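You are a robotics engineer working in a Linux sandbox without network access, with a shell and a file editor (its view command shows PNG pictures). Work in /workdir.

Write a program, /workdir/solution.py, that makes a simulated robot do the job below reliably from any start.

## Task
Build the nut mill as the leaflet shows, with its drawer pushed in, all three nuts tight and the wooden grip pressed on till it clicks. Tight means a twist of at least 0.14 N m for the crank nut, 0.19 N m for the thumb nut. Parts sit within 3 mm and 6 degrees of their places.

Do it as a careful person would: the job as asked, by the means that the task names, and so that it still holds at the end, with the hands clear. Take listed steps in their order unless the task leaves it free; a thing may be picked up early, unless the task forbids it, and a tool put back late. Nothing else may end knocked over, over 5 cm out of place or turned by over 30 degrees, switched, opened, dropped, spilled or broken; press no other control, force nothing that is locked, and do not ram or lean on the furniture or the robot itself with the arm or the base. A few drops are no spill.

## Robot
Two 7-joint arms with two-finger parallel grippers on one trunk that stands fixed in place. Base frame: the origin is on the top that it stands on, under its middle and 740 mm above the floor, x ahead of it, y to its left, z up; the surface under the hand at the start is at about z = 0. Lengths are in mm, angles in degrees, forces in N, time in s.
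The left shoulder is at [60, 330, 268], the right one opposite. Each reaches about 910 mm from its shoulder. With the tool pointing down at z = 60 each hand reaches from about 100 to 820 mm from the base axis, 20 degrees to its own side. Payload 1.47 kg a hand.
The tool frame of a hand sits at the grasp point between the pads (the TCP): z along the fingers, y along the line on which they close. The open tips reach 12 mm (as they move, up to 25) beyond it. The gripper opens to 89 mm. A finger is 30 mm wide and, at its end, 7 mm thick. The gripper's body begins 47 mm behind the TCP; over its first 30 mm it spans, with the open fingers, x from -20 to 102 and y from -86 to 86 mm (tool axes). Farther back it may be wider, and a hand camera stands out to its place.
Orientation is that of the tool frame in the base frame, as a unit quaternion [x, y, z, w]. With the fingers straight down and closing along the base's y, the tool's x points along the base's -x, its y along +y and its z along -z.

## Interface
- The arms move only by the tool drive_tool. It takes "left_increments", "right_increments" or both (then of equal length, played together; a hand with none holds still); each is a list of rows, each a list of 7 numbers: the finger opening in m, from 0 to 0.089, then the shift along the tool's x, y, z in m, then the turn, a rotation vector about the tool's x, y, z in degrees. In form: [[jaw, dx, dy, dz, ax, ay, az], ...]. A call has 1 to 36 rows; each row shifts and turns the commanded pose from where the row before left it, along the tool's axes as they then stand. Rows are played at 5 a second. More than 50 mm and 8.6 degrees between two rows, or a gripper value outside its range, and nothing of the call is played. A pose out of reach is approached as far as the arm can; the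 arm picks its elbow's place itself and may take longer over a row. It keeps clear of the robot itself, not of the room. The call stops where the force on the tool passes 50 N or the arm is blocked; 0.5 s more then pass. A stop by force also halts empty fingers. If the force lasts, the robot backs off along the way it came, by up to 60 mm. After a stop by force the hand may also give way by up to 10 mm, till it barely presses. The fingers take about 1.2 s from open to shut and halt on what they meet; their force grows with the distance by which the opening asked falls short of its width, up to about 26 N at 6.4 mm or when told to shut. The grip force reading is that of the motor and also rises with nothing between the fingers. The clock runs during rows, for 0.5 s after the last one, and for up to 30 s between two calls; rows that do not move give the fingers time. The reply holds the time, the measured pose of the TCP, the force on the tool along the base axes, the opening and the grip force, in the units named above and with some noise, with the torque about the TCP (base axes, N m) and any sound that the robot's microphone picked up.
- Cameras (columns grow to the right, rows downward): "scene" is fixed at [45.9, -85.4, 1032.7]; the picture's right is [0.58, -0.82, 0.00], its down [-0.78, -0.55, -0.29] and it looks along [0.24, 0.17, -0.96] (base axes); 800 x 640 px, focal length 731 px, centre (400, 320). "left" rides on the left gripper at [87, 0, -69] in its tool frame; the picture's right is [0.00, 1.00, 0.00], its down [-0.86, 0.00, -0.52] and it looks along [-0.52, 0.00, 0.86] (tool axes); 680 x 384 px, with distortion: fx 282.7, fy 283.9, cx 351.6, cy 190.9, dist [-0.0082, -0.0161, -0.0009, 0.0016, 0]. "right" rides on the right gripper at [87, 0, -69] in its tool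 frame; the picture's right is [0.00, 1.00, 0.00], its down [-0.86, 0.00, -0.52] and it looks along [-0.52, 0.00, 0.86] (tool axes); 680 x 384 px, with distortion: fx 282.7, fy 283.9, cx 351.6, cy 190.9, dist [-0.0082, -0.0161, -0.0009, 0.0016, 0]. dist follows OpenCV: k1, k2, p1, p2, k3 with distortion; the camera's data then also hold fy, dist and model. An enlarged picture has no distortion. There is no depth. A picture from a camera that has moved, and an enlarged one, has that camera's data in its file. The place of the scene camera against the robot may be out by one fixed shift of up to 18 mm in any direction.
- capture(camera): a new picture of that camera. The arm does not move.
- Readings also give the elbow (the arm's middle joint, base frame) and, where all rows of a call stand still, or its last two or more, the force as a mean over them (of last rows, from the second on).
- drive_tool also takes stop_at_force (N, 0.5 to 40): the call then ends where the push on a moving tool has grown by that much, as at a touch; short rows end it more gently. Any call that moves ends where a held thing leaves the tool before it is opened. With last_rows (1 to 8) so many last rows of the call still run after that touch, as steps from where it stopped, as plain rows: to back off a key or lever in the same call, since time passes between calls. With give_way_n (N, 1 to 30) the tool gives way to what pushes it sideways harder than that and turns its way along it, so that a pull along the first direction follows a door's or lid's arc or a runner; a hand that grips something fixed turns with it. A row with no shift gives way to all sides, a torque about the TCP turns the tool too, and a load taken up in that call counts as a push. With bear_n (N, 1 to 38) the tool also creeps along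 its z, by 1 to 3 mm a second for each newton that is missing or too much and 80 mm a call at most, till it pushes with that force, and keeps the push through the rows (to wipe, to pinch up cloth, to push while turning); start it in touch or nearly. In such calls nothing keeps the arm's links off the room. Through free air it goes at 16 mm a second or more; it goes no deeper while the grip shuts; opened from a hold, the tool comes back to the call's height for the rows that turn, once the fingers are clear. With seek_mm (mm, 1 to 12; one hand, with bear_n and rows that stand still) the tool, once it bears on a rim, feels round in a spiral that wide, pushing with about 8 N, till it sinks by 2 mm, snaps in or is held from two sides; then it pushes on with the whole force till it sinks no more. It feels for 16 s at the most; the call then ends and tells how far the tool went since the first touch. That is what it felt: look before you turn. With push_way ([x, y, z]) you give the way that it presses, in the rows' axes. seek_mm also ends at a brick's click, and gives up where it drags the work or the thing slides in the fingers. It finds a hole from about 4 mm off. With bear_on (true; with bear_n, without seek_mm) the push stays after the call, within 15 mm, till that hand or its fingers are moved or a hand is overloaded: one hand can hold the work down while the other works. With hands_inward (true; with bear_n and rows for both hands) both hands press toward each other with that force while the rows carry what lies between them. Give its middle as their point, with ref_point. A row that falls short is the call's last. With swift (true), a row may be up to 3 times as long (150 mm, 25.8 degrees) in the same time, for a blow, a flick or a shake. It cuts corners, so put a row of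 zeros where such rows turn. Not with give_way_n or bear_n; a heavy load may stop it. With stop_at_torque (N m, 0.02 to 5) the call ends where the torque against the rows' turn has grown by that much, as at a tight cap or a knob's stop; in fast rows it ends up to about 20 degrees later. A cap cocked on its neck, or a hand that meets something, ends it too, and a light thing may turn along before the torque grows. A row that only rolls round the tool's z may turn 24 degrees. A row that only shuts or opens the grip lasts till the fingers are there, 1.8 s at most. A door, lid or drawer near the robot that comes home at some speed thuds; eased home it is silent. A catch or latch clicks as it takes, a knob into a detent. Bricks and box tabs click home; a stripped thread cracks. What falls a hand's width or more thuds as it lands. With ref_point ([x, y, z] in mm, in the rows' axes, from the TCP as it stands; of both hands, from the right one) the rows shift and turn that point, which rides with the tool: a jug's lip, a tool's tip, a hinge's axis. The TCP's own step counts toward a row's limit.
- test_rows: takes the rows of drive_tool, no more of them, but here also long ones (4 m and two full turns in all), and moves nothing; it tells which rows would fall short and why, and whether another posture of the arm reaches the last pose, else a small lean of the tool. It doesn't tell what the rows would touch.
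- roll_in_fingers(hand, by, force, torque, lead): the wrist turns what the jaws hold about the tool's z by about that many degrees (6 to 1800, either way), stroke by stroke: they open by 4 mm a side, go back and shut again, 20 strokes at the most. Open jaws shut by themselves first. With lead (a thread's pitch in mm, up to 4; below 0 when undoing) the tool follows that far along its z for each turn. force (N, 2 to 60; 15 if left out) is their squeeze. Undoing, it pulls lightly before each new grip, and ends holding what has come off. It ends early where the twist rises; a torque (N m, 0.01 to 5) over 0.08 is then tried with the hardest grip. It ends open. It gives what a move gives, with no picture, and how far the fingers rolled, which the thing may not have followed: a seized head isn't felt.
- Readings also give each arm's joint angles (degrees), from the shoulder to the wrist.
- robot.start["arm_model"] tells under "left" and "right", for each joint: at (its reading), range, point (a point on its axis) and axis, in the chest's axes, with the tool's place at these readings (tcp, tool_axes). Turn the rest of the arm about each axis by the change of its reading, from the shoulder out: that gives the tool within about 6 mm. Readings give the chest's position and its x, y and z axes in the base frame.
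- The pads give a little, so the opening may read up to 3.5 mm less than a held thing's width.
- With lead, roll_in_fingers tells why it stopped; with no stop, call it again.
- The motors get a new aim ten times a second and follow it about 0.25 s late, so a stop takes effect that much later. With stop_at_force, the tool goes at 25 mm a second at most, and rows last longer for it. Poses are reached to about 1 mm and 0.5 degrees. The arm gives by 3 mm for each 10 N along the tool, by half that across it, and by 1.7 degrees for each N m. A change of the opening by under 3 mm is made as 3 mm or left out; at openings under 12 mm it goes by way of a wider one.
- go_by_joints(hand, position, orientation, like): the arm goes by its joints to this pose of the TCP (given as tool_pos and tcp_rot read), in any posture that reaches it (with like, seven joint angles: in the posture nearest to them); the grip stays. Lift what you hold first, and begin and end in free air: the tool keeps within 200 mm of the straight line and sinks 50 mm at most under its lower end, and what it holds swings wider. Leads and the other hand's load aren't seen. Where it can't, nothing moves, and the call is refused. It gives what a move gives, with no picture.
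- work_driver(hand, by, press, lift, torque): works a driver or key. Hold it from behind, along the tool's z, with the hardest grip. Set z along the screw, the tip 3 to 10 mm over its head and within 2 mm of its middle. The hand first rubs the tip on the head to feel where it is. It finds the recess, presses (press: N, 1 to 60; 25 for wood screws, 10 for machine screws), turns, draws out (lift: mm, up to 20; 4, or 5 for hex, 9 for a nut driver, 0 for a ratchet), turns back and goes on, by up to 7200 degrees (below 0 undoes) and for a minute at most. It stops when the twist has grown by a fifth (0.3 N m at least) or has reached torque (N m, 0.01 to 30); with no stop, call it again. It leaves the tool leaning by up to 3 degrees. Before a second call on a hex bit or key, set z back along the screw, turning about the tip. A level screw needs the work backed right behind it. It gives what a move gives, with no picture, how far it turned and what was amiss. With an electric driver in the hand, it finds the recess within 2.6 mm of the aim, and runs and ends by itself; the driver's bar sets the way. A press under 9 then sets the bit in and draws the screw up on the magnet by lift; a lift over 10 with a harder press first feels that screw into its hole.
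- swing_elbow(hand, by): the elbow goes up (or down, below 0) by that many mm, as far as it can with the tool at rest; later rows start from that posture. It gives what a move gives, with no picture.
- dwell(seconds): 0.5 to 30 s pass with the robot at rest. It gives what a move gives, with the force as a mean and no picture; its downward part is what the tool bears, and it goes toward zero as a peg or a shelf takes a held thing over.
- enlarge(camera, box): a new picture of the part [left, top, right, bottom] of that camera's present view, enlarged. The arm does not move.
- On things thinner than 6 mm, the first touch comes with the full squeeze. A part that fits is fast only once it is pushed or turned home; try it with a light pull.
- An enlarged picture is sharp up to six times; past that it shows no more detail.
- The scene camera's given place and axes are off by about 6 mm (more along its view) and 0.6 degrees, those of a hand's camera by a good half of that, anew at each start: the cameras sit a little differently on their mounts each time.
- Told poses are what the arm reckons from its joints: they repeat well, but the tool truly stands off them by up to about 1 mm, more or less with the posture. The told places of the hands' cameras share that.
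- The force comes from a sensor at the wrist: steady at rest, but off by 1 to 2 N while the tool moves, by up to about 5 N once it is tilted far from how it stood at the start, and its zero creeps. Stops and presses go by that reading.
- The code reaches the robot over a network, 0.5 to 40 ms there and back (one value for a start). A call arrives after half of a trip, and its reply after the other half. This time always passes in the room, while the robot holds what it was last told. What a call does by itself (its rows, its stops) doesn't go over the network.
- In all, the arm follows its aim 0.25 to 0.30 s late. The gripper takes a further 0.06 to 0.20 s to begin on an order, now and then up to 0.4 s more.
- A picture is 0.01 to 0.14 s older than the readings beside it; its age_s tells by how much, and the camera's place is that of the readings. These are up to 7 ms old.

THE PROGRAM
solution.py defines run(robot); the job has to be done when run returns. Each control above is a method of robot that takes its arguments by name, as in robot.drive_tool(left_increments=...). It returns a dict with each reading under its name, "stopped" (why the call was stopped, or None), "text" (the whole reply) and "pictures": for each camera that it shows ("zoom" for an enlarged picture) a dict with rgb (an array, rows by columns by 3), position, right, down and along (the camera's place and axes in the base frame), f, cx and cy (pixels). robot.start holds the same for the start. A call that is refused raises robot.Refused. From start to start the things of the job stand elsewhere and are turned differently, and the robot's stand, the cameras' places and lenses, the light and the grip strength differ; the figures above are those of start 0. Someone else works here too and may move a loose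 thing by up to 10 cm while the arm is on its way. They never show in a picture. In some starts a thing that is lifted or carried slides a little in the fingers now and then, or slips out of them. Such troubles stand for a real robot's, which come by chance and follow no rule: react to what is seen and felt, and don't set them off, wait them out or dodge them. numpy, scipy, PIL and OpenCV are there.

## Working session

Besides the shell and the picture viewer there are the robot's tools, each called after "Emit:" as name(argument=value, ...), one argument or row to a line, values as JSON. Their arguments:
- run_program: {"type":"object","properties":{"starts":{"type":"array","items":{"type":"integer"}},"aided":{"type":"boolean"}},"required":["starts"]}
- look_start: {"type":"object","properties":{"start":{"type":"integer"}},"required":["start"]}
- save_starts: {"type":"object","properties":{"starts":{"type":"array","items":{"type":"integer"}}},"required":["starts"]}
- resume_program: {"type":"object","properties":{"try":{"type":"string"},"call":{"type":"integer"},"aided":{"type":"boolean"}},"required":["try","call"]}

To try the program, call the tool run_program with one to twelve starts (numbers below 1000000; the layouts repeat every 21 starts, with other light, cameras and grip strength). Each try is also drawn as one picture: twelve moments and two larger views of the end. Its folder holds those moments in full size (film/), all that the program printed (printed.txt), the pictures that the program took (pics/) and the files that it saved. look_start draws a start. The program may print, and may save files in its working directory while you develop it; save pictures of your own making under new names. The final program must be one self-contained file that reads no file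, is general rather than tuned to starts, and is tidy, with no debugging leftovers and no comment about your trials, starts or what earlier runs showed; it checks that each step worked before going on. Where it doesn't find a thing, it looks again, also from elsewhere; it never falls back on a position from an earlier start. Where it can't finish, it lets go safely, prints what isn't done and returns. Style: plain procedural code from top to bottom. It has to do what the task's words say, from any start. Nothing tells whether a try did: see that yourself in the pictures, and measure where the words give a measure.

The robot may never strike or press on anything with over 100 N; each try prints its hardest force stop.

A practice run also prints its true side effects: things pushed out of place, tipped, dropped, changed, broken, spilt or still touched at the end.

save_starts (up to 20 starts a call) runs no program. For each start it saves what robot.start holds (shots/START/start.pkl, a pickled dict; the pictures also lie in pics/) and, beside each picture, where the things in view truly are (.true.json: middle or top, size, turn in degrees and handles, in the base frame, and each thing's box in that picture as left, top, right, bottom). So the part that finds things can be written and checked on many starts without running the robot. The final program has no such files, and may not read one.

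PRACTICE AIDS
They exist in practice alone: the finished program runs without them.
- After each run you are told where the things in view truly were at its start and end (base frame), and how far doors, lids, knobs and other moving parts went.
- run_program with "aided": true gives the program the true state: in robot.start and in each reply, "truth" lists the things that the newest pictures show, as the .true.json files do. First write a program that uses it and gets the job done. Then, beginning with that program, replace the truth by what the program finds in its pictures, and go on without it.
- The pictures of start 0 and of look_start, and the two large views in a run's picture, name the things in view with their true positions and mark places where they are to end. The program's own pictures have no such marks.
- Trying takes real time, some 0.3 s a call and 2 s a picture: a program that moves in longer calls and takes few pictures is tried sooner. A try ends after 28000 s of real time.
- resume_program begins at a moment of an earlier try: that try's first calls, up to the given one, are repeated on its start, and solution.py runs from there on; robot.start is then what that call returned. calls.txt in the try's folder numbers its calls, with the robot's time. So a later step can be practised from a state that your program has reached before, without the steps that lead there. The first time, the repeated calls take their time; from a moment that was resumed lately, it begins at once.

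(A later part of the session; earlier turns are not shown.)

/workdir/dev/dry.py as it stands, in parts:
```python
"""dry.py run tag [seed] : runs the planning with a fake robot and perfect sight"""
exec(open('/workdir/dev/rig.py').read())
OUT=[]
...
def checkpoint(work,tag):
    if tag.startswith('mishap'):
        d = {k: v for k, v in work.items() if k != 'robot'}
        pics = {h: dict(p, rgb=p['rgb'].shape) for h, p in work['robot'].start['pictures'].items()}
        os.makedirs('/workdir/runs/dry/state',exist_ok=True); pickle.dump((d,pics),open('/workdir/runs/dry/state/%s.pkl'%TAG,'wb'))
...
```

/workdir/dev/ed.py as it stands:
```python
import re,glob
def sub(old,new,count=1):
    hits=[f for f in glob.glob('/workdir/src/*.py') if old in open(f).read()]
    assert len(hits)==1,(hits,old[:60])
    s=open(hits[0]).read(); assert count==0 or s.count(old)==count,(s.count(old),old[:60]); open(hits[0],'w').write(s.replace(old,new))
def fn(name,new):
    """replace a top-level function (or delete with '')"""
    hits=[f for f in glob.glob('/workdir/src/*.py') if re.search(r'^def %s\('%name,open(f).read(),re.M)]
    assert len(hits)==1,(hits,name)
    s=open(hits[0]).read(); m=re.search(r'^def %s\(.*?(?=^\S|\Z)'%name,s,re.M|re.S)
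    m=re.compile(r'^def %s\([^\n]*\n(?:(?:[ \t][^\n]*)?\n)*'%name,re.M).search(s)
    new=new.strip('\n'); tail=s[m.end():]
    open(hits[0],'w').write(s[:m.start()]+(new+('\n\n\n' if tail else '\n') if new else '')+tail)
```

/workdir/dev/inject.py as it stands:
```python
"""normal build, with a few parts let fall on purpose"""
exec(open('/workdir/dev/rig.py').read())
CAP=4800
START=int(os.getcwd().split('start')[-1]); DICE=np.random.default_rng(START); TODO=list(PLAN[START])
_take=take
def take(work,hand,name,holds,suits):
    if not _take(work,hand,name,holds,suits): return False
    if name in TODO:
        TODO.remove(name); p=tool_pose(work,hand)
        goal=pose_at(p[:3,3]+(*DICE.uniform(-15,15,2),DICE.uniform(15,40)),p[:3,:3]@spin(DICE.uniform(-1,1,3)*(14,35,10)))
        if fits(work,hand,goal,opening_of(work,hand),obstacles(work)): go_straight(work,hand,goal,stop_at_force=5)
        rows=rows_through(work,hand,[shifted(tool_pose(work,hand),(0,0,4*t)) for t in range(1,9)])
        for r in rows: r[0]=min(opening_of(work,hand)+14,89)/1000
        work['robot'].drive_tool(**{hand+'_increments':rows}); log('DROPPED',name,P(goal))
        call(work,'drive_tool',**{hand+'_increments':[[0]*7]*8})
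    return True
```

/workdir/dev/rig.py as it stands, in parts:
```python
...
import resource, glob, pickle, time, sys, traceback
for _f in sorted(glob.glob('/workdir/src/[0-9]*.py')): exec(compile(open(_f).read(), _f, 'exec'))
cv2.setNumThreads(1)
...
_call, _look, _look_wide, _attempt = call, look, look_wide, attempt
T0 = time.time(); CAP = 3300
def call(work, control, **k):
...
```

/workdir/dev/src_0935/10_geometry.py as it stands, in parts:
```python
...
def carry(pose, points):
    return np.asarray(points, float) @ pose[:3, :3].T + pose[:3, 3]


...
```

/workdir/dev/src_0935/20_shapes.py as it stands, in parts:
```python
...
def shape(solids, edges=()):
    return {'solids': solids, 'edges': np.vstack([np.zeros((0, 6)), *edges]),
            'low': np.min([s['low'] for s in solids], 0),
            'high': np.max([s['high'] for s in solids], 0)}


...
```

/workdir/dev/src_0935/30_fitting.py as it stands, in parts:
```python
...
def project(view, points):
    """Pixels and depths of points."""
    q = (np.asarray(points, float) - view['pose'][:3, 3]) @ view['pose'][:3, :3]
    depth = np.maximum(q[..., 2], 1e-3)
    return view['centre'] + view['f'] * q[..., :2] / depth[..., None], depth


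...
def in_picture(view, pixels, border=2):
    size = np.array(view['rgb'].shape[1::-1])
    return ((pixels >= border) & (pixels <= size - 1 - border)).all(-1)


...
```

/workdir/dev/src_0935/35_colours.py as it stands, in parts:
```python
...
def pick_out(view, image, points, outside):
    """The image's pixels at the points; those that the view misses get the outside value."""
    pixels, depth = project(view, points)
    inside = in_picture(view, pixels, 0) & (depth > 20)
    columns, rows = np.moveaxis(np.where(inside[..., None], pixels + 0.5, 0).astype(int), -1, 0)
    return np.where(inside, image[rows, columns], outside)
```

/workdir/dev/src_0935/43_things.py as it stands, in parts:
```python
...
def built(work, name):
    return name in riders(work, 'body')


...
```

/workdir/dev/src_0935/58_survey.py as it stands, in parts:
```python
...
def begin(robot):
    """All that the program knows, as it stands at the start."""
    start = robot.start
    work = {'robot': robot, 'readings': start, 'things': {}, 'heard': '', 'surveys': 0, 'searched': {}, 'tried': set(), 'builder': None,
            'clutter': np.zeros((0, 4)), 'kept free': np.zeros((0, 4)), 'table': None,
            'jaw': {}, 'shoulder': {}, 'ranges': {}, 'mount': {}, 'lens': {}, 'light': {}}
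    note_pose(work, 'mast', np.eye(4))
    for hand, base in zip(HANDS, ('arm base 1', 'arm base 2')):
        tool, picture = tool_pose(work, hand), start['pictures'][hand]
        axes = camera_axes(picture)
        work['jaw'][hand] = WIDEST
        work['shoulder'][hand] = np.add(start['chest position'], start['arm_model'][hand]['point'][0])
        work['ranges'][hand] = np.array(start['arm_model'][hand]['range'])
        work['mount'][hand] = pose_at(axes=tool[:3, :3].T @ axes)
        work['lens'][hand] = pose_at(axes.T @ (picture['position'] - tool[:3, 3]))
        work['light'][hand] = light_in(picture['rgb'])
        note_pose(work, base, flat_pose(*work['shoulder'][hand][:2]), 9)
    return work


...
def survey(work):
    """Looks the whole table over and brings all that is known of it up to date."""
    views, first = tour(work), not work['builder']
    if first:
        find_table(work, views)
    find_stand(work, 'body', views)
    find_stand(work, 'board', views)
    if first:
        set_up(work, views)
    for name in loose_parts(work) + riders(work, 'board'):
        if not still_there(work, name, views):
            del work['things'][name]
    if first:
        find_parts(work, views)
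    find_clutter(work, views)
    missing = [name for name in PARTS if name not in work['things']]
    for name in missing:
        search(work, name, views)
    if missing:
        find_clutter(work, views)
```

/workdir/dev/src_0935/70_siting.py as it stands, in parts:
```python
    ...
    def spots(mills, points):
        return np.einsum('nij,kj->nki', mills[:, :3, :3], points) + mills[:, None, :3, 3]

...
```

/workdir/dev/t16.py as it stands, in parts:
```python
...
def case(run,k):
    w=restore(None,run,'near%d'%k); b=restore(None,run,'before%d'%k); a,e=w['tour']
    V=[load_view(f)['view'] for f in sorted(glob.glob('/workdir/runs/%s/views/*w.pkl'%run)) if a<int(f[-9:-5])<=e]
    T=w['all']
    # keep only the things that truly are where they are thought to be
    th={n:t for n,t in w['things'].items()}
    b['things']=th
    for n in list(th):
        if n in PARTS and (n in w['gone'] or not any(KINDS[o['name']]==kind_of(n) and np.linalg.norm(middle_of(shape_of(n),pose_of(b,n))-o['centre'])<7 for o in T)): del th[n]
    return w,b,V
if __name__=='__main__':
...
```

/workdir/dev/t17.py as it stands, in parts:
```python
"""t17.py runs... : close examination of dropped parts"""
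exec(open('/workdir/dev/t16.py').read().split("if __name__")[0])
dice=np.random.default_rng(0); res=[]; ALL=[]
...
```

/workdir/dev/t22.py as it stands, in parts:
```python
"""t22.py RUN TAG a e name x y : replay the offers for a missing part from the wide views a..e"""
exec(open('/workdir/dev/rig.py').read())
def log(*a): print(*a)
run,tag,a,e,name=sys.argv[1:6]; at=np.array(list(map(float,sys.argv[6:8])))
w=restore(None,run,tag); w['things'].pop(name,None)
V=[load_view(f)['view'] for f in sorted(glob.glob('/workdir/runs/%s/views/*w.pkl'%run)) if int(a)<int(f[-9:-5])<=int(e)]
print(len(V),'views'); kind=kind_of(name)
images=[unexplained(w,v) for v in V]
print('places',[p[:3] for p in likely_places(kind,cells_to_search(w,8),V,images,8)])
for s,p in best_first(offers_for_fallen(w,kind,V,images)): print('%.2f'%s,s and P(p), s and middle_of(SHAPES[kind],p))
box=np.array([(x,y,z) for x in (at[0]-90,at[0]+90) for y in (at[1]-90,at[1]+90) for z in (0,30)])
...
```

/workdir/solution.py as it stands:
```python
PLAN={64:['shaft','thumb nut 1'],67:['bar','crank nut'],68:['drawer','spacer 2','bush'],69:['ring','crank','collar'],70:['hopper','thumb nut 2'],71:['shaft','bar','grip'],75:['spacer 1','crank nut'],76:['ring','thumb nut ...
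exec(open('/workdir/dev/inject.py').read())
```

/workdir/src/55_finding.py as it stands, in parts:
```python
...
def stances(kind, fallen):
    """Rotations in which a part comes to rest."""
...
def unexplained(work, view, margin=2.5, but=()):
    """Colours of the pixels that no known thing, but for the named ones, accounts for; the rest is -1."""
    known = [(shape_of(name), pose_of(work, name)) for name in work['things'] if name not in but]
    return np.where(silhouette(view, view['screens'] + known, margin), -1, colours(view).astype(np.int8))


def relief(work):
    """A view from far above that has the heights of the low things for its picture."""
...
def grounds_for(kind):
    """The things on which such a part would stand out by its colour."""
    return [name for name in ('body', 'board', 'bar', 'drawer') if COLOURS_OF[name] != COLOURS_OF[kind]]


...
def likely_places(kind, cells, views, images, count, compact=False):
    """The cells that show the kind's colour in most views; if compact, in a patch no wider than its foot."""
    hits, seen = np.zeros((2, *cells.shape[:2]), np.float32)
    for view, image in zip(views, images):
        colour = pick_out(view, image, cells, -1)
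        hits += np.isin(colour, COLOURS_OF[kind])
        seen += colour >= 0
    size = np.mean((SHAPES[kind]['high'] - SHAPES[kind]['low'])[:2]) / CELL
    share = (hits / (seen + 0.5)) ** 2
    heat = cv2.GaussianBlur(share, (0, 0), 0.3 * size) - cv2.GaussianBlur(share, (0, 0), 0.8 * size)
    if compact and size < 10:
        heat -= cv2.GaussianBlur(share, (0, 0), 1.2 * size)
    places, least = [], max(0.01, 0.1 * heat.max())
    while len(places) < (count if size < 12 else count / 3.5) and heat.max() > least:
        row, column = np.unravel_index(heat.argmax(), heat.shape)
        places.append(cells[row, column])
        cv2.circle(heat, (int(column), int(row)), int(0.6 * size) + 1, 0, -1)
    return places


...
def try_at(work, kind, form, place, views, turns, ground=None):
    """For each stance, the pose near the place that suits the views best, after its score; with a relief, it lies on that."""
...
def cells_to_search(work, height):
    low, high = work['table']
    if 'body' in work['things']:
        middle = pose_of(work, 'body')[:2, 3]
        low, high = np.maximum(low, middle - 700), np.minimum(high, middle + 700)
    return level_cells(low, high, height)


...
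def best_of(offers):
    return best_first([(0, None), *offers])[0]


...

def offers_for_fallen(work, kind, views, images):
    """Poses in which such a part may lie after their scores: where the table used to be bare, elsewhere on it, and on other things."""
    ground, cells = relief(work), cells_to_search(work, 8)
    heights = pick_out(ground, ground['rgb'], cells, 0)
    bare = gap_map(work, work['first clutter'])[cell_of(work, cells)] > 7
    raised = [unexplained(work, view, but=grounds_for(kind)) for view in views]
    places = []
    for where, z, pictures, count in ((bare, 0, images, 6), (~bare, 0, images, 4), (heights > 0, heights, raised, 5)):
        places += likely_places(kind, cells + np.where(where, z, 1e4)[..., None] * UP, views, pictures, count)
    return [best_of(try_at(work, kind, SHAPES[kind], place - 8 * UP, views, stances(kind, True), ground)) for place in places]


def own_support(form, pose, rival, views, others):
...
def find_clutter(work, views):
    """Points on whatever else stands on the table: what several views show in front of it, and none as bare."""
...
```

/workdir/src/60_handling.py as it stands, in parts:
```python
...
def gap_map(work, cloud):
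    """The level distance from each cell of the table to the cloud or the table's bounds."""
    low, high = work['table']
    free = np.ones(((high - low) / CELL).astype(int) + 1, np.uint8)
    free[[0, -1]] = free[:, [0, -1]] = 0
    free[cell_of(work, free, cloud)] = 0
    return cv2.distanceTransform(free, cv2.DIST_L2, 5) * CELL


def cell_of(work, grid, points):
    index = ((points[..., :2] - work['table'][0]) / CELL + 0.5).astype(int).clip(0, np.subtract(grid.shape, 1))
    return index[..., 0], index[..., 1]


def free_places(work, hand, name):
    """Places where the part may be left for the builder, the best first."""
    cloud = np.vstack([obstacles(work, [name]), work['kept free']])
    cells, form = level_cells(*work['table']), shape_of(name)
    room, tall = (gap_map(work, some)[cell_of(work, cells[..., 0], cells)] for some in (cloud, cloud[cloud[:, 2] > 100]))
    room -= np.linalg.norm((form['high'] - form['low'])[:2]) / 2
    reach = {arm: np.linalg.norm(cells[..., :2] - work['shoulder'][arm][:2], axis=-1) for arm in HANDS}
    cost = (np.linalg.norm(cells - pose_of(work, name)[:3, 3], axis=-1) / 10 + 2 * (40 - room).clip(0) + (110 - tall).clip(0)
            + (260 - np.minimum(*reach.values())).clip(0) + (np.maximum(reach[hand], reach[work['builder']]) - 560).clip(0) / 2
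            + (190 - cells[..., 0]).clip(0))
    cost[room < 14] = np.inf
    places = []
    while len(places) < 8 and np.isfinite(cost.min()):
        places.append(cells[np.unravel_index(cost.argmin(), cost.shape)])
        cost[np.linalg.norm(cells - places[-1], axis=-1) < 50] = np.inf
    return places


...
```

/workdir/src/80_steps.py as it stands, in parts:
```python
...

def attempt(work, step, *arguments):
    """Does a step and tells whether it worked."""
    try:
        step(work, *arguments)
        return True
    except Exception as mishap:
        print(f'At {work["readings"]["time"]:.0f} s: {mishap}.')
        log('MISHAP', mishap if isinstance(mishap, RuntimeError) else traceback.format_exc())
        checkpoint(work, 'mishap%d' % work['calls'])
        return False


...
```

```bash
cd /workdir; cat src/70_siting.py
```

```text
# ---------------------------------------------------------------------------------------------
# Giving the mill room: it is dragged by its posts till every step can be done on it
# ---------------------------------------------------------------------------------------------

PLINTH = block(-80, 80, -65, 65, 0, 6)
RUNWAY = block(-47, 47, -178, -65, 0, 6)
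DRAWER_WAY = (flat_pose(0, -114, 12.5), flat_pose(0, -59, 12.5))
TRAIL = 120
# How the helper's fingers go round the crank's pin, and over and under its grip: height, pitch,
# rolls, how far the grasp point stays before the pin, and opening.
FORKS = {'pin': (189.5, 80, (0,), 6, 26), 'grip': (181.5, 90, (-90, 90), 13, 66)}


def drag_outcome(side, vector):
    """How the mill moves, in its own axes, when a post is dragged: it trails like a cart."""
    post, back, poses = np.array([side * POST_X, 0.0, 0]), np.array([-side, 0.0, 0]), []
    for _ in range(10):
        trailing, post = post + TRAIL * back, post + vector / 10
        back = (trailing - post) / np.linalg.norm(trailing - post)
        poses.append(flat_pose(*(post + POST_X * back)[:2], 0, bearing(-side * back)))
    return poses[4::5]


DRAGS = [(side, vector, drag_outcome(side, vector)) for side in (-1, 1) for angle in (0, 45, -45, 100, -100)
         for vector in [spin((0, 0, angle)) @ (side * 45, 0, 0)]]


def border_of(area):
    return frame(area['low'][0], area['high'][0], area['low'][1], area['high'][1], 0)[::4, :3]


def pushing_poses(y):
    """Tool poses, in the mill's axes, with the edge of the shut fingers toward the drawer's knob."""
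    return [holding_pose((0, y, 21), 0, heading, 0) for heading in (90, 270)]


def forks(work, part, crank, cloud):
    """The poses, each after its cost, in which the helper's fingers stand on both sides of that part of the crank."""
    helper, pin, (z, pitch, rolls, back, opening) = other_hand(work['builder']), carry(crank, (CRANK_THROW, 0, 0)), FORKS[part]
    shoulder, options = work['shoulder'][helper], []
    for aside, roll in product((0, -15, 15, -30, 30), rolls):
        heading = yaw_of(crank) + 180 + aside
        if abs(wrap(heading - bearing(pin - shoulder))) < 55:
            pose = pose_at((*pin[:2], z), tool_axes(heading, pitch)) @ flat_pose(0, 0, -back, roll)
            folded = max(240 - np.linalg.norm((carry(pose, (0, 0, -300)) - shoulder)[:2]), 0)
            cost = max(awkwardness(work, helper, pose @ pose_at((0, 0, out)), opening, cloud) for out in (0, -50))
            options.append((cost + folded / 40 + abs(aside) / 40, pose))
    return ranked(options, lambda option: option[0])


def fork_cost(work, part, crank, cloud):
    return min((cost for cost, _ in forks(work, part, crank, cloud)), default=np.inf)


def drawer_hold_suits(work, mill, hold, cloud):
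    return all(fits(work, work['builder'], mill @ pose @ hold, gape_for('drawer', hold), cloud, 50) for pose in DRAWER_WAY)


def hands_can_work(work, mill, cloud):
    """Whether the hands have the room and the reach for the drawer and the nuts with the mill at that pose."""
    hand = work['builder']
    nuts = [[mill @ holding_pose((x, 0, 138), 26, heading, 0) for heading in range(0, 360, 45)] for x in (-POST_X, POST_X)]
    return (any(drawer_hold_suits(work, mill, hold, cloud) for hold in upright_holds('drawer', 0))
            and any(fits(work, hand, mill @ pose, 0, cloud, 50) for pose in pushing_poses(-140))
            and all(hand_room(work, pose, 35, cloud) > 4 for poses in nuts for pose in poses)
            and all(any(awkwardness(work, hand, pose, 35, cloud) < 4 for pose in poses) for poses in nuts)
            and any(fork_cost(work, 'pin', mill @ turned((0, 0, yaw)), cloud) < 5 for yaw in range(0, 360, 30)))


def plan_drags(work):
    """The fewest drags that give the mill room, as a list of indices into DRAGS."""
    loose = loose_parts(work)
    cloud = obstacles(work, ['body', *loose])
    low, middle, high = (gap_map(work, cloud[cloud[:, 2] >= z]) for z in (0, 125, 210))
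    centres = np.array([middle_of(shape_of(name), pose_of(work, name)) for name in loose])
    sizes = np.array([np.linalg.norm((shape_of(name)['high'] - shape_of(name)['low'])[:2]) / 2.4 for name in loose])
    posts = np.array([(-POST_X, 0, 0), (POST_X, 0, 0)])

    def spots(mills, points):
        return np.einsum('nij,kj->nki', mills[:, :3, :3], points) + mills[:, None, :3, 3]

    def gap(grid, mills, points):
        return grid[cell_of(work, grid, spots(mills, points))].min(1)

    def reach(mills, hand, points):
        return np.linalg.norm((spots(mills, points) - work['shoulder'][hand])[..., :2], axis=-1)

    def swept(mills, area):
        local = np.einsum('nji,nkj->nki', mills[:, :2, :2], centres[:, :2] - mills[:, None, :2, 3])
        beyond = np.maximum(area['low'][:2] - local, local - area['high'][:2])
        return np.linalg.norm(beyond.clip(0), axis=-1) < sizes + 15

    def roomy(mills, spare):
        near = reach(mills, work['builder'], posts)
        return ((gap(low, mills, border_of(RUNWAY)) > 4 + spare) & (gap(high, mills, posts) > 116 + spare)
                & (near.min(1) > 255 + spare) & (near.max(1) < 610 - spare)
                & (reach(mills, other_hand(work['builder']), posts).mean(1) < 940 - spare))

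    mills, plans, cleared = pose_of(work, 'body')[None], [[]], np.zeros((1, len(loose)), bool)
    best, least, seen = None, np.inf, set()
    while len(mills) and len(plans[0]) < min(least, 12):
        costs = len(plans[0]) + 1.5 * (cleared | swept(mills, RUNWAY)).sum(1) * bool(plans[0])
        costs[~roomy(mills, 14 if plans[0] else 0)] = np.inf
        for i in np.argsort(costs)[:12]:
            if costs[i] < least and hands_can_work(work, mills[i], cloud):
                best, least = plans[i], costs[i]
        onward, room = [], np.minimum(gap(low, mills, border_of(PLINTH)) - 1, 16)
        for number, (side, _, (half, whole)) in enumerate(DRAGS):
            post, ends = posts[[(side + 1) // 2]], mills @ whole
            able = (gap(low, mills @ half, border_of(PLINTH)) >= room) & (gap(low, ends, border_of(PLINTH)) >= room)
            for at in (mills, ends):
                able &= (gap(middle, at, post) > 55) & (np.abs(reach(at, work['builder'], post)[:, 0] - 440) < 240)
            more = cleared | swept(mills @ half, PLINTH) | swept(ends, PLINTH)
            onward += [(more[i].sum(), ends[i], plans[i] + [number], more[i]) for i in np.flatnonzero(able)]
        fresh = []
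        for _, mill, plan, more in sorted(onward, key=lambda option: option[0]):
            key = (round(mill[0, 3] / 18), round(mill[1, 3] / 18), round(yaw_of(mill) / 12))
            if key not in seen:
                seen.add(key)
                fresh.append((mill, plan, more))
        mills, plans, cleared = np.array([f[0] for f in fresh]), [f[1] for f in fresh], np.array([f[2] for f in fresh])
    if best is None:
        raise RuntimeError('there is no place to work on the mill')
    return best


def drag(work, side, vector):
    hand, mill = work['builder'], pose_of(work, 'body')
    cloud, others, way = obstacles(work), obstacles(work, ['body']), mill[:3, :3] @ vector
    holds = [holding_pose((side * POST_X, 0, 80), 8, bearing(vector) + heading, 0) for heading in ANY_WAY]

    def cost(hold):
        return (awkwardness(work, hand, mill @ hold, 22, cloud, 80) + awkwardness(work, hand, shifted(mill @ hold, way), 22, others, 80)
                + 3 * abs(hold[:3, 0] @ vector) / np.linalg.norm(vector))

    work['jaw'][hand] = 22
    for hold in ranked(holds, cost)[:5]:
        if travel(work, hand, shifted(mill @ hold, 85 * UP), [mill @ hold, shifted(mill @ hold, way)]):
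            break
    else:
        raise RuntimeError('the post cannot be reached')
    expect(work, hand, 'body', 6, 5)
    mill = pose_of(work, 'body')
    settle(work, hand, shifted(mill @ hold, 70 * UP), 0.5)
    if push_to(work, hand, mill @ hold, 6) > 3:
        raise RuntimeError('something is in the way of the fingers at the post')
    set_jaw(work, hand, 0)
    short = push_to(work, hand, shifted(mill @ hold, way), 32)
    show(work, hand, 'dragged %.1f' % short)
    set_jaw(work, hand, 22)
    rise(work, hand, 100)
    note_pose(work, 'body', mill @ drag_outcome(side, vector * (1 - short / np.linalg.norm(vector)))[-1], 5)
    expect(work, hand, 'body', 18, 15)


def in_the_way(work, area, margin):
    """The loose parts within the margin of some points of the table."""
    gaps = gap_map(work, area)
    return [name for name in loose_parts(work)
            if gaps[cell_of(work, gaps, carry(pose_of(work, name), surface(shape_of(name))))].min() < margin]


def site_mill(work):
    """Drags the mill to where it has room, and clears the drawer's way into it."""
    for _ in range(40):
        plan, mills = plan_drags(work), [pose_of(work, 'body')]
        for number in plan:
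            mills += [mills[-1] @ pose for pose in DRAGS[number][2]]
        area = np.vstack([carry(mill, surface(shape([PLINTH]))) for mill in mills[1:]] + [carry(mills[-1], surface(shape([RUNWAY])))])
        work['kept free'] = np.c_[area, np.zeros(len(area))]
        blockers = [name for name in in_the_way(work, area, 14 if plan else 6) if plan or name != 'drawer']
        log('   plan', plan, 'to', P(mills[-1]), 'blockers', blockers)
        if blockers:
            move_aside(work, blockers[0])
        elif plan:
            park(work, other_hand(work['builder']))
            drag(work, *DRAGS[plan[0]][:2])
        else:
            return
    raise RuntimeError('the mill does not get to where it has room')
```

```bash
cd /workdir; python - <<'E'
import sys; sys.path.insert(0,'/workdir/dev')
from ed import *
fn('cell_of','''def cell_of(work, points):
    low, high = work['table']
    index = ((points[..., :2].clip(low, high - CELL / 2) - low) / CELL + 0.49).astype(int)
    return index[..., 0], index[..., 1]
''')
sub("free[cell_of(work, free, cloud)] = 0","free[cell_of(work, cloud)] = 0")
sub("[cell_of(work, cells[..., 0], cells)]","[cell_of(work, cells)]")
sub("grid[cell_of(work, grid, spots(mills, points))]","grid[cell_of(work, spots(mills, points))]")
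sub("gaps[cell_of(work, gaps, carry(","gaps[cell_of(work, carry(")
sub("""'clutter': np.zeros((0, 4)), 'kept free': np.zeros((0, 4)), 'table': None,""","""'clutter': np.zeros((0, 4)), 'first clutter': np.zeros((0, 4)), 'kept free': np.zeros((0, 4)), 'table': None,""")
sub("""    if missing:
        find_clutter(work, views)""","""    if missing:
        find_clutter(work, views)
    if first:
        work['first clutter'] = work['clutter'].copy()""")
sub("""def attempt(work, step, *arguments):""","""def attempt(work, step, *arguments):""")
sub("""        print(f'At {work["readings"]["time"]:.0f} s: {mishap}.')""","""        print(f'At {work["readings"]["time"]:.0f} s: {mishap}.')
        work['mishaps'].append(str(mishap))""")
sub("""'searched': {}, 'tried': set(),""","""'searched': {}, 'tried': set(), 'mishaps': [],""")
fn('run','''def hopeless(work):
    """Whether the present step has gone wrong too often, or the same way again and again."""
    return len(work['mishaps']) > 15 or any(work['mishaps'].count(mishap) > 4 for mishap in work['mishaps'])


def run(robot):
    work, done = begin(robot), 0
    while done < len(STEPS) and not hopeless(work):
        if attempt(work, survey):
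            while done < len(STEPS) and attempt(work, STEPS[done][1]):
                done, work['mishaps'] = done + 1, []
                checkpoint(work, 'step%d' % done)
        attempt(work, make_safe)
    for hand in HANDS:
        attempt(work, park, hand)
    print('Not done: ' + ', '.join(what for what, _ in STEPS[done:]) if done < len(STEPS) else 'The nut mill is built.')
''')
E
sed -i "s/^w=restore(None,run,tag); w\['things'\].pop(name,None)$/w=restore(None,run,tag); w['things'].pop(name,None); w['first clutter']=restore(None,run,'step1')['clutter']/" dev/t22.py
python dev/t22.py 043_start69 mishap836 745 826 collar 650 50; python dev/lint.py
```

```text
12 views
places [array([400. , -47.6,   8. ]), array([530. , -42.6,   8. ]), array([-55. , 242.4,   8. ]), array([ 400. , -122.6,    8. ]), array([465. , -12.6,   8. ]), array([ 530. , -127.6,    8. ]), array([ 465. , -157.6,    8. ]), array([ 90. , 822.4,   8. ])]
0.31 [375.1 412.8  76.6] y165.6 t90.9 [382.4 410.9  76.5]
0.24 [378.7 370.7  76.8] y-17.0 t92.5 [371.7 373.2  76.5]
0.18 [400.  -44.   12.9] y-29.6 t97.2 [393.3 -40.7  11.9]
0.12 [375.2 406.3  63.1] y0.0 t0.2 [375.2 406.3  70.6]
0.11 [ 547.6 -128.5   12.8] y154.6 t89.5 [ 541.1 -124.8   12.9]
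0.10 [554.6 -54.   13.1] y-163.3 t88.7 [547.3 -55.5  13.3]
0.09 [ 468.8 -145.6   13.7] y0.6 t90.3 [ 461.3 -145.7   13.6]
0.06 [373.1 138.4  20.5] y178.3 t86.5 [365.7 138.7  20.9]
0.05 [358.4 342.7  94.3] y88.0 t90.2 [364.3 338.   94.3]
0.00 0 0
0.00 0 0
0.00 0 0
0.00 0 0
0.00 0 0
0.00 0 0
unused [] dups set() lines 2765
```

```bash
cd /workdir; cat > /tmp/t.py <<'E'
import sys; sys.argv=['',*'043_start69 mishap836 745 826 collar 650 50'.split()]
src=open('/workdir/dev/t22.py').read().split("print('places'")[0]; exec(src)
cells=cells_to_search(w,8); hits,seen=np.zeros((2,*cells.shape[:2]),'f4')
for v,im in zip(V,images):
    c=pick_out(v,im,cells,-1); hits+=np.isin(c,COLOURS_OF[kind]); seen+=c>=0
    px,d=project(v,[(650,50,8)]); 
    if in_picture(v,px).all(): print(v['id'],v['hand'],v['pose'][:3,3])
share=(hits/(seen+.5))**2
bare = gap_map(w, w['first clutter'])[cell_of(w, cells)] > 7
print(likely_places(kind, cells + np.where(bare, 0, 1e4)[..., None] * UP, V, images, 6), w['table'], len(w['first clutter']))
im=np.dstack([share,share,np.maximum(share,0.4*~bare)])*255
cv2.imwrite('/workdir/dev/m.png',cv2.resize(im[::-1,::-1],None,fx=5,fy=5,interpolation=0))
E
python /tmp/t.py
```

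```text
12 views
762 right [452.8 -99.6 407.3]
768 right [ 464.8 -351.3  407.9]
786 right [ 453.2 -357.5  380.3]
801 left [393.5  44.3 411.5]
808 left [493.1 374.5 407.9]
[array([   90. ,   822.4, 10008. ]), array([  205. ,   822.4, 10008. ]), array([  230. ,   822.4, 10008. ]), array([    0. ,   822.4, 10008. ]), array([  300. ,   822.4, 10008. ]), array([  -25. ,   822.4, 10008. ])] [[ -55. -830.]
 [ 750.  825.]] 11818[ WARN:0@2.310] global loadsave.cpp:1063 imwrite_ Unsupported depth image for selected encoder is fallbacked to CV_8U.
```

View /workdir/dev/m.png

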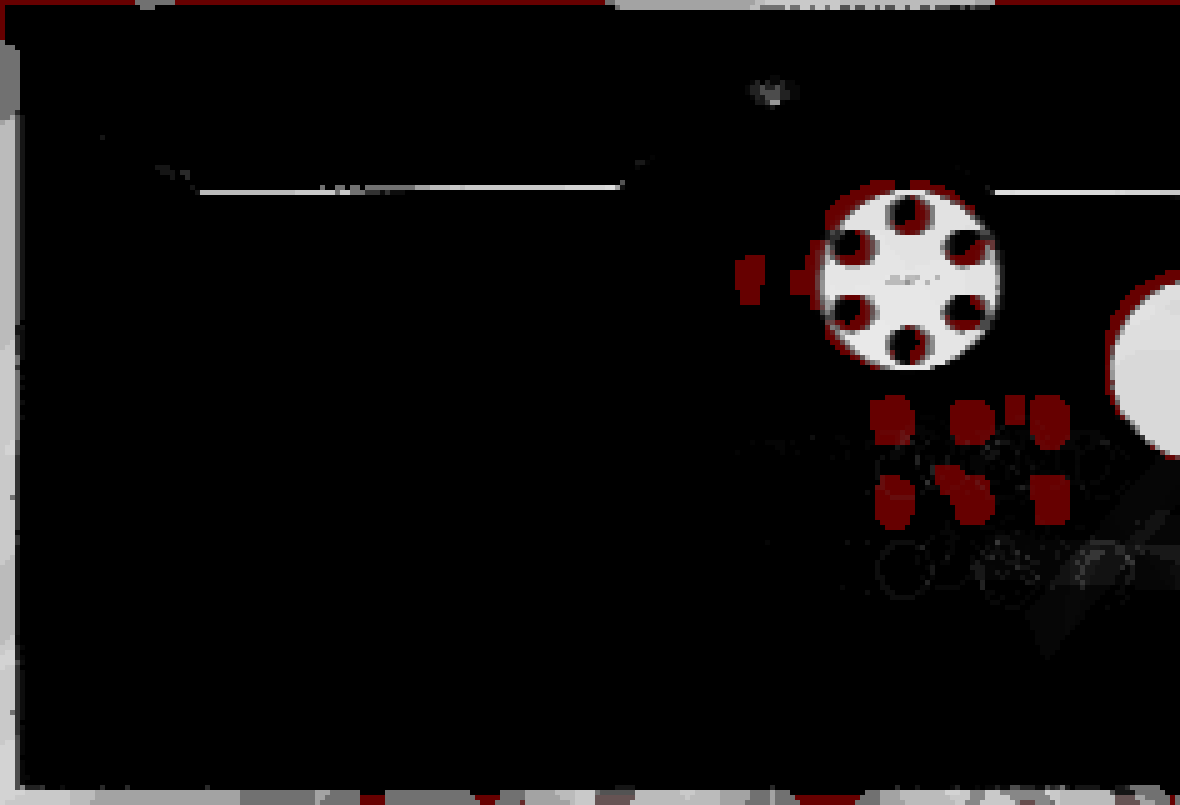

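```bash
cd /workdir; python - <<'E'
import sys; sys.path.insert(0,'/workdir/dev')
from ed import *
fn('offers_for_fallen','''def offers_for_fallen(work, kind, views, images):
    """Poses in which such a part may lie after their scores: where something new is seen, anywhere on the table, and on other things."""
    ground, cells = relief(work), cells_to_search(work, 8)
    heights = pick_out(ground, ground['rgb'], cells, 0)
    then, now = (gap_map(work, work[key])[cell_of(work, cells)] for key in ('first clutter', 'clutter'))
    raised = [unexplained(work, view, but=grounds_for(kind)) for view in views]
    places = []
    for where, z, pictures in ((now < then - 10, 0, images), (now > -1, 0, images), (heights > 0, heights, raised)):
        fresh = likely_places(kind, cells + np.where(where, z, 1e4)[..., None] * UP, views, pictures, 6)
        places += [place for place in fresh if all(np.linalg.norm(place - other) > 12 for other in places)]
    return [best_of(try_at(work, kind, SHAPES[kind], place - 8 * UP, views, stances(kind, True), ground)) for place in places]
''')
sub("""    places, least = [], max(0.01, 0.1 * heat.max())""","""    heat *= seen > 0
    places, least = [], max(0.01, 0.1 * heat.max())""")
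E
sed -i "s/^images=\[unexplained/find_clutter(w,V); images=[unexplained/" dev/t22.py
python dev/t22.py 043_start69 mishap836 745 826 collar 650 50;python dev/t22.py 043_start68 mishap249 134 215 "spacer 2" 450 645 2>&1 | head -5
```

```text
12 views
places [array([400. , -47.6,   8. ]), array([530. , -42.6,   8. ]), array([-55. , 242.4,   8. ]), array([ 400. , -122.6,    8. ]), array([465. , -12.6,   8. ]), array([ 530. , -127.6,    8. ]), array([ 465. , -157.6,    8. ]), array([ 90. , 822.4,   8. ])]
0.37 [644.5  55.6  13.5] y-47.5 t89.7 [649.5  50.   13.5]
0.35 [654.6  44.6  13.7] y-41.9 t90.5 [649.6  50.2  13.6]
0.31 [375.1 412.8  76.6] y165.6 t90.9 [382.4 410.9  76.5]
0.24 [378.7 370.7  76.8] y-17.0 t92.5 [371.7 373.2  76.5]
0.18 [400.  -44.   12.9] y-29.6 t97.2 [393.3 -40.7  11.9]
0.17 [656.7  57.1  13.2] y45.1 t93.2 [651.4  51.8  12.8]
0.12 [357.9 380.8  74. ] y-82.4 t90.0 [351.3 384.2  74. ]
0.12 [375.2 406.3  63.1] y0.0 t0.2 [375.2 406.3  70.6]
0.11 [ 547.6 -128.5   12.8] y154.6 t89.5 [ 541.1 -124.8   12.9]
0.11 [ 395.7 -111.2   13.2] y11.0 t90.1 [ 388.5 -113.2   13.1]
0.10 [554.6 -54.   13.1] y-163.3 t88.7 [547.3 -55.5  13.3]
0.09 [-57.9 245.2  13.7] y89.0 t90.4 [-58.1 237.7  13.7]
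0.08 [467.4 -23.9  -0.3] y-0.0 t1.2 [467.5 -23.8   7.2]
0.06 [373.1 138.4  20.5] y178.3 t86.5 [365.7 138.7  20.9]
0.05 [358.4 342.7  94.3] y88.0 t90.2 [364.3 338.   94.3]
Traceback (most recent call last):
  File "/workdir/dev/t22.py", line 5, in <module>
    w=restore(None,run,tag); w['things'].pop(name,None); w['first clutter']=restore(None,run,'step1')['clutter']
                                                                            ~~~~~~~^^^^^^^^^^^^^^^^^^
  File "<string>", line 55, in restore
```

```bash
cd /workdir; free -m; df -h /workdir | tail -1; du -sh runs; python - <<'E'
s=open('/workdir/dev/t16.py').read()
s=s.replace("    return w,b,V","    b['first clutter']=b['clutter']; find_clutter(b,V)\n    return w,b,V")
open('/workdir/dev/t16.py','w').write(s)
E
(timeout 500 python dev/t16.py 43 46 > /tmp/a.txt 2>&1 & timeout 500 python dev/t16.py 47 48 > /tmp/b.txt 2>&1; wait); cat /tmp/a.txt /tmp/b.txt
```

```text
               total        used        free      shared  buff/cache   available
Mem:            3984         405        3286          13         566        3578
Swap:              0           0           0
/dev/vda        252G  9.3G   72G  12% /
7.8G	runs
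43 0 shaft      z71  t98  rank 0 0.33 err 1 t99 | others ['0.32', '0.32', '0.30'] cpu 92
43 0 crank nut  z9   t180 rank 0 0.52 err 1 t179 | others ['0.51', '0.15', '0.11'] cpu 16
43 0 hopper     z33  t75  rank 0 0.32 err 1 t74 | others ['0.28', '0.01'] cpu 9
43 1 bush       z69  t0   rank 0 0.40 err 1 t3 | others ['0.39', '0.23', '0.19'] cpu 12
43 1 grip       z12  t79  rank 0 0.46 err 1 t83 | others ['0.46', '0.45', '0.45'] cpu 7
43 1 collar     z13  t90  rank 1 0.25 err 2 t95 | others ['0.26', '0.23', '0.23'] cpu 18
43 1 ring       z12  t0   rank 0 0.36 err 1 t1 | others ['0.36', '0.36', '0.18'] cpu 34
43 2 spacer     z10  t90  rank 3 0.29 err 2 t90 | others ['0.41', '0.34', '0.34'] cpu 34
43 2 spacer     z10  t90  rank 0 0.41 err 1 t90 | others ['0.34', '0.34', '0.29'] cpu 0
43 2 thumb nut  z9   t0   rank 0 0.35 err 3 t1 | others ['0.13', '0.01', '0.01'] cpu 8
43 2 drawer     z32  t14  rank 0 0.38 err 2 t165 | others ['0.31', '0.13'] cpu 43
46 0 shaft      z33  t79  rank 1 0.20 err 1 t82 | others ['0.26', '0.18', '0.15'] cpu 94
46 0 ring       z16  t170 rank 0 0.44 err 0 t171 | others ['0.41', '0.15', '0.13'] cpu 37
46 0 collar     z8   t0   rank 0 0.47 err 1 t1 | others ['0.21', '0.17', '0.17'] cpu 19
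47 0 shaft      z9   t96  rank 0 0.29 err 3 t95 | others ['0.17', '0.11', '0.09'] cpu 95
47 0 drawer     z28  t7   rank 1 0.26 err 4 t176 | others ['0.30', '0.23', '0.16'] cpu 57
47 0 collar     z8   t180 rank 0 0.50 err 1 t2 | others ['0.20', '0.20', '0.20'] cpu 17
47 0 thumb nut  z9   t180 rank 0 0.48 err 1 t179 | others ['0.48', '0.15', '0.12'] cpu 6
48 0 shaft      z13  t100 rank 0 0.40 err 3 t98 | others ['0.38', '0.13', '0.12'] cpu 97
48 0 collar     z8   t0   rank 0 0.57 err 1 t0 | others ['0.27', '0.26', '0.22'] cpu 17
48 0 hopper     z34  t74  rank 0 0.44 err 1 t74 | others ['0.44', '0.03'] cpu 9
48 0 spacer     z10  t90  rank 0 0.51 err 1 t90 | others ['0.51', '0.51', '0.22'] cpu 34
48 1 spacer     z10  t90  rank 0 0.44 err 1 t90 | others ['0.43', '0.17', '0.13'] cpu 35
48 1 thumb nut  z9   t180 rank 0 0.43 err 2 t2 | others ['0.15'] cpu 3
48 1 grip       z13  t85  rank 0 0.50 err 0 t86 | others ['0.45', '0.43', '0.02'] cpu 7
48 1 ring       z17  t15  rank 0 0.27 err 1 t13 | others ['0.27', '0.20', '0.17'] cpu 35
48 2 bush       z13  t0   rank 0 0.56 err 1 t1 | others ['0.56', '0.25', '0.20'] cpu 13
48 2 crank nut  z17  t0   rank 0 0.52 err 1 t1 | others ['0.48', '0.17', '0.16'] cpu 17
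```

```bash
cd /workdir; cat > dev/mk.py <<'E'
"""self-contained dev build (with logging) -> solution.py"""
import glob,sys
rig=open('/workdir/dev/rig.py').read().split('\n')
head='\n'.join(rig[1:4]); tail='\n'.join(rig[5:]).replace('CAP = 3300','CAP = 5400')
open('/workdir/solution.py','w').write(head+'\n'+'\n\n'.join(open(f).read() for f in sorted(glob.glob('/workdir/src/[0-9]*.py')))+'\n'+tail)
E
python dev/mk.py; head -8 solution.py; python -c "exec(open('/workdir/solution.py').read()); print(len(STEPS))"; cp -r src dev/src_1115; for s in 22 32; do timeout 280 python dev/dry.py 0$([ $s = 22 ] && echo 38 || echo 39)_start$s survey 2>&1 | tail -3 & done; wait
```

```text
import os
for _v in ('OMP_NUM_THREADS','OPENBLAS_NUM_THREADS'): os.environ[_v]='1'
import resource, glob, pickle, time, sys, traceback
"""Builds the nut mill."""

from functools import partial
from itertools import islice, product

16
038_start22 OK missing [] sim 477 cpu 42 moved ['bush', 'collar', 'crank'] drags 0 noroute 3 slow [] []
039_start32 OK missing [] sim 531 cpu 57 moved ['bush', 'ring', 'thumb', 'thumb', 'collar', 'crank'] drags 0 noroute 2 slow [] []
```

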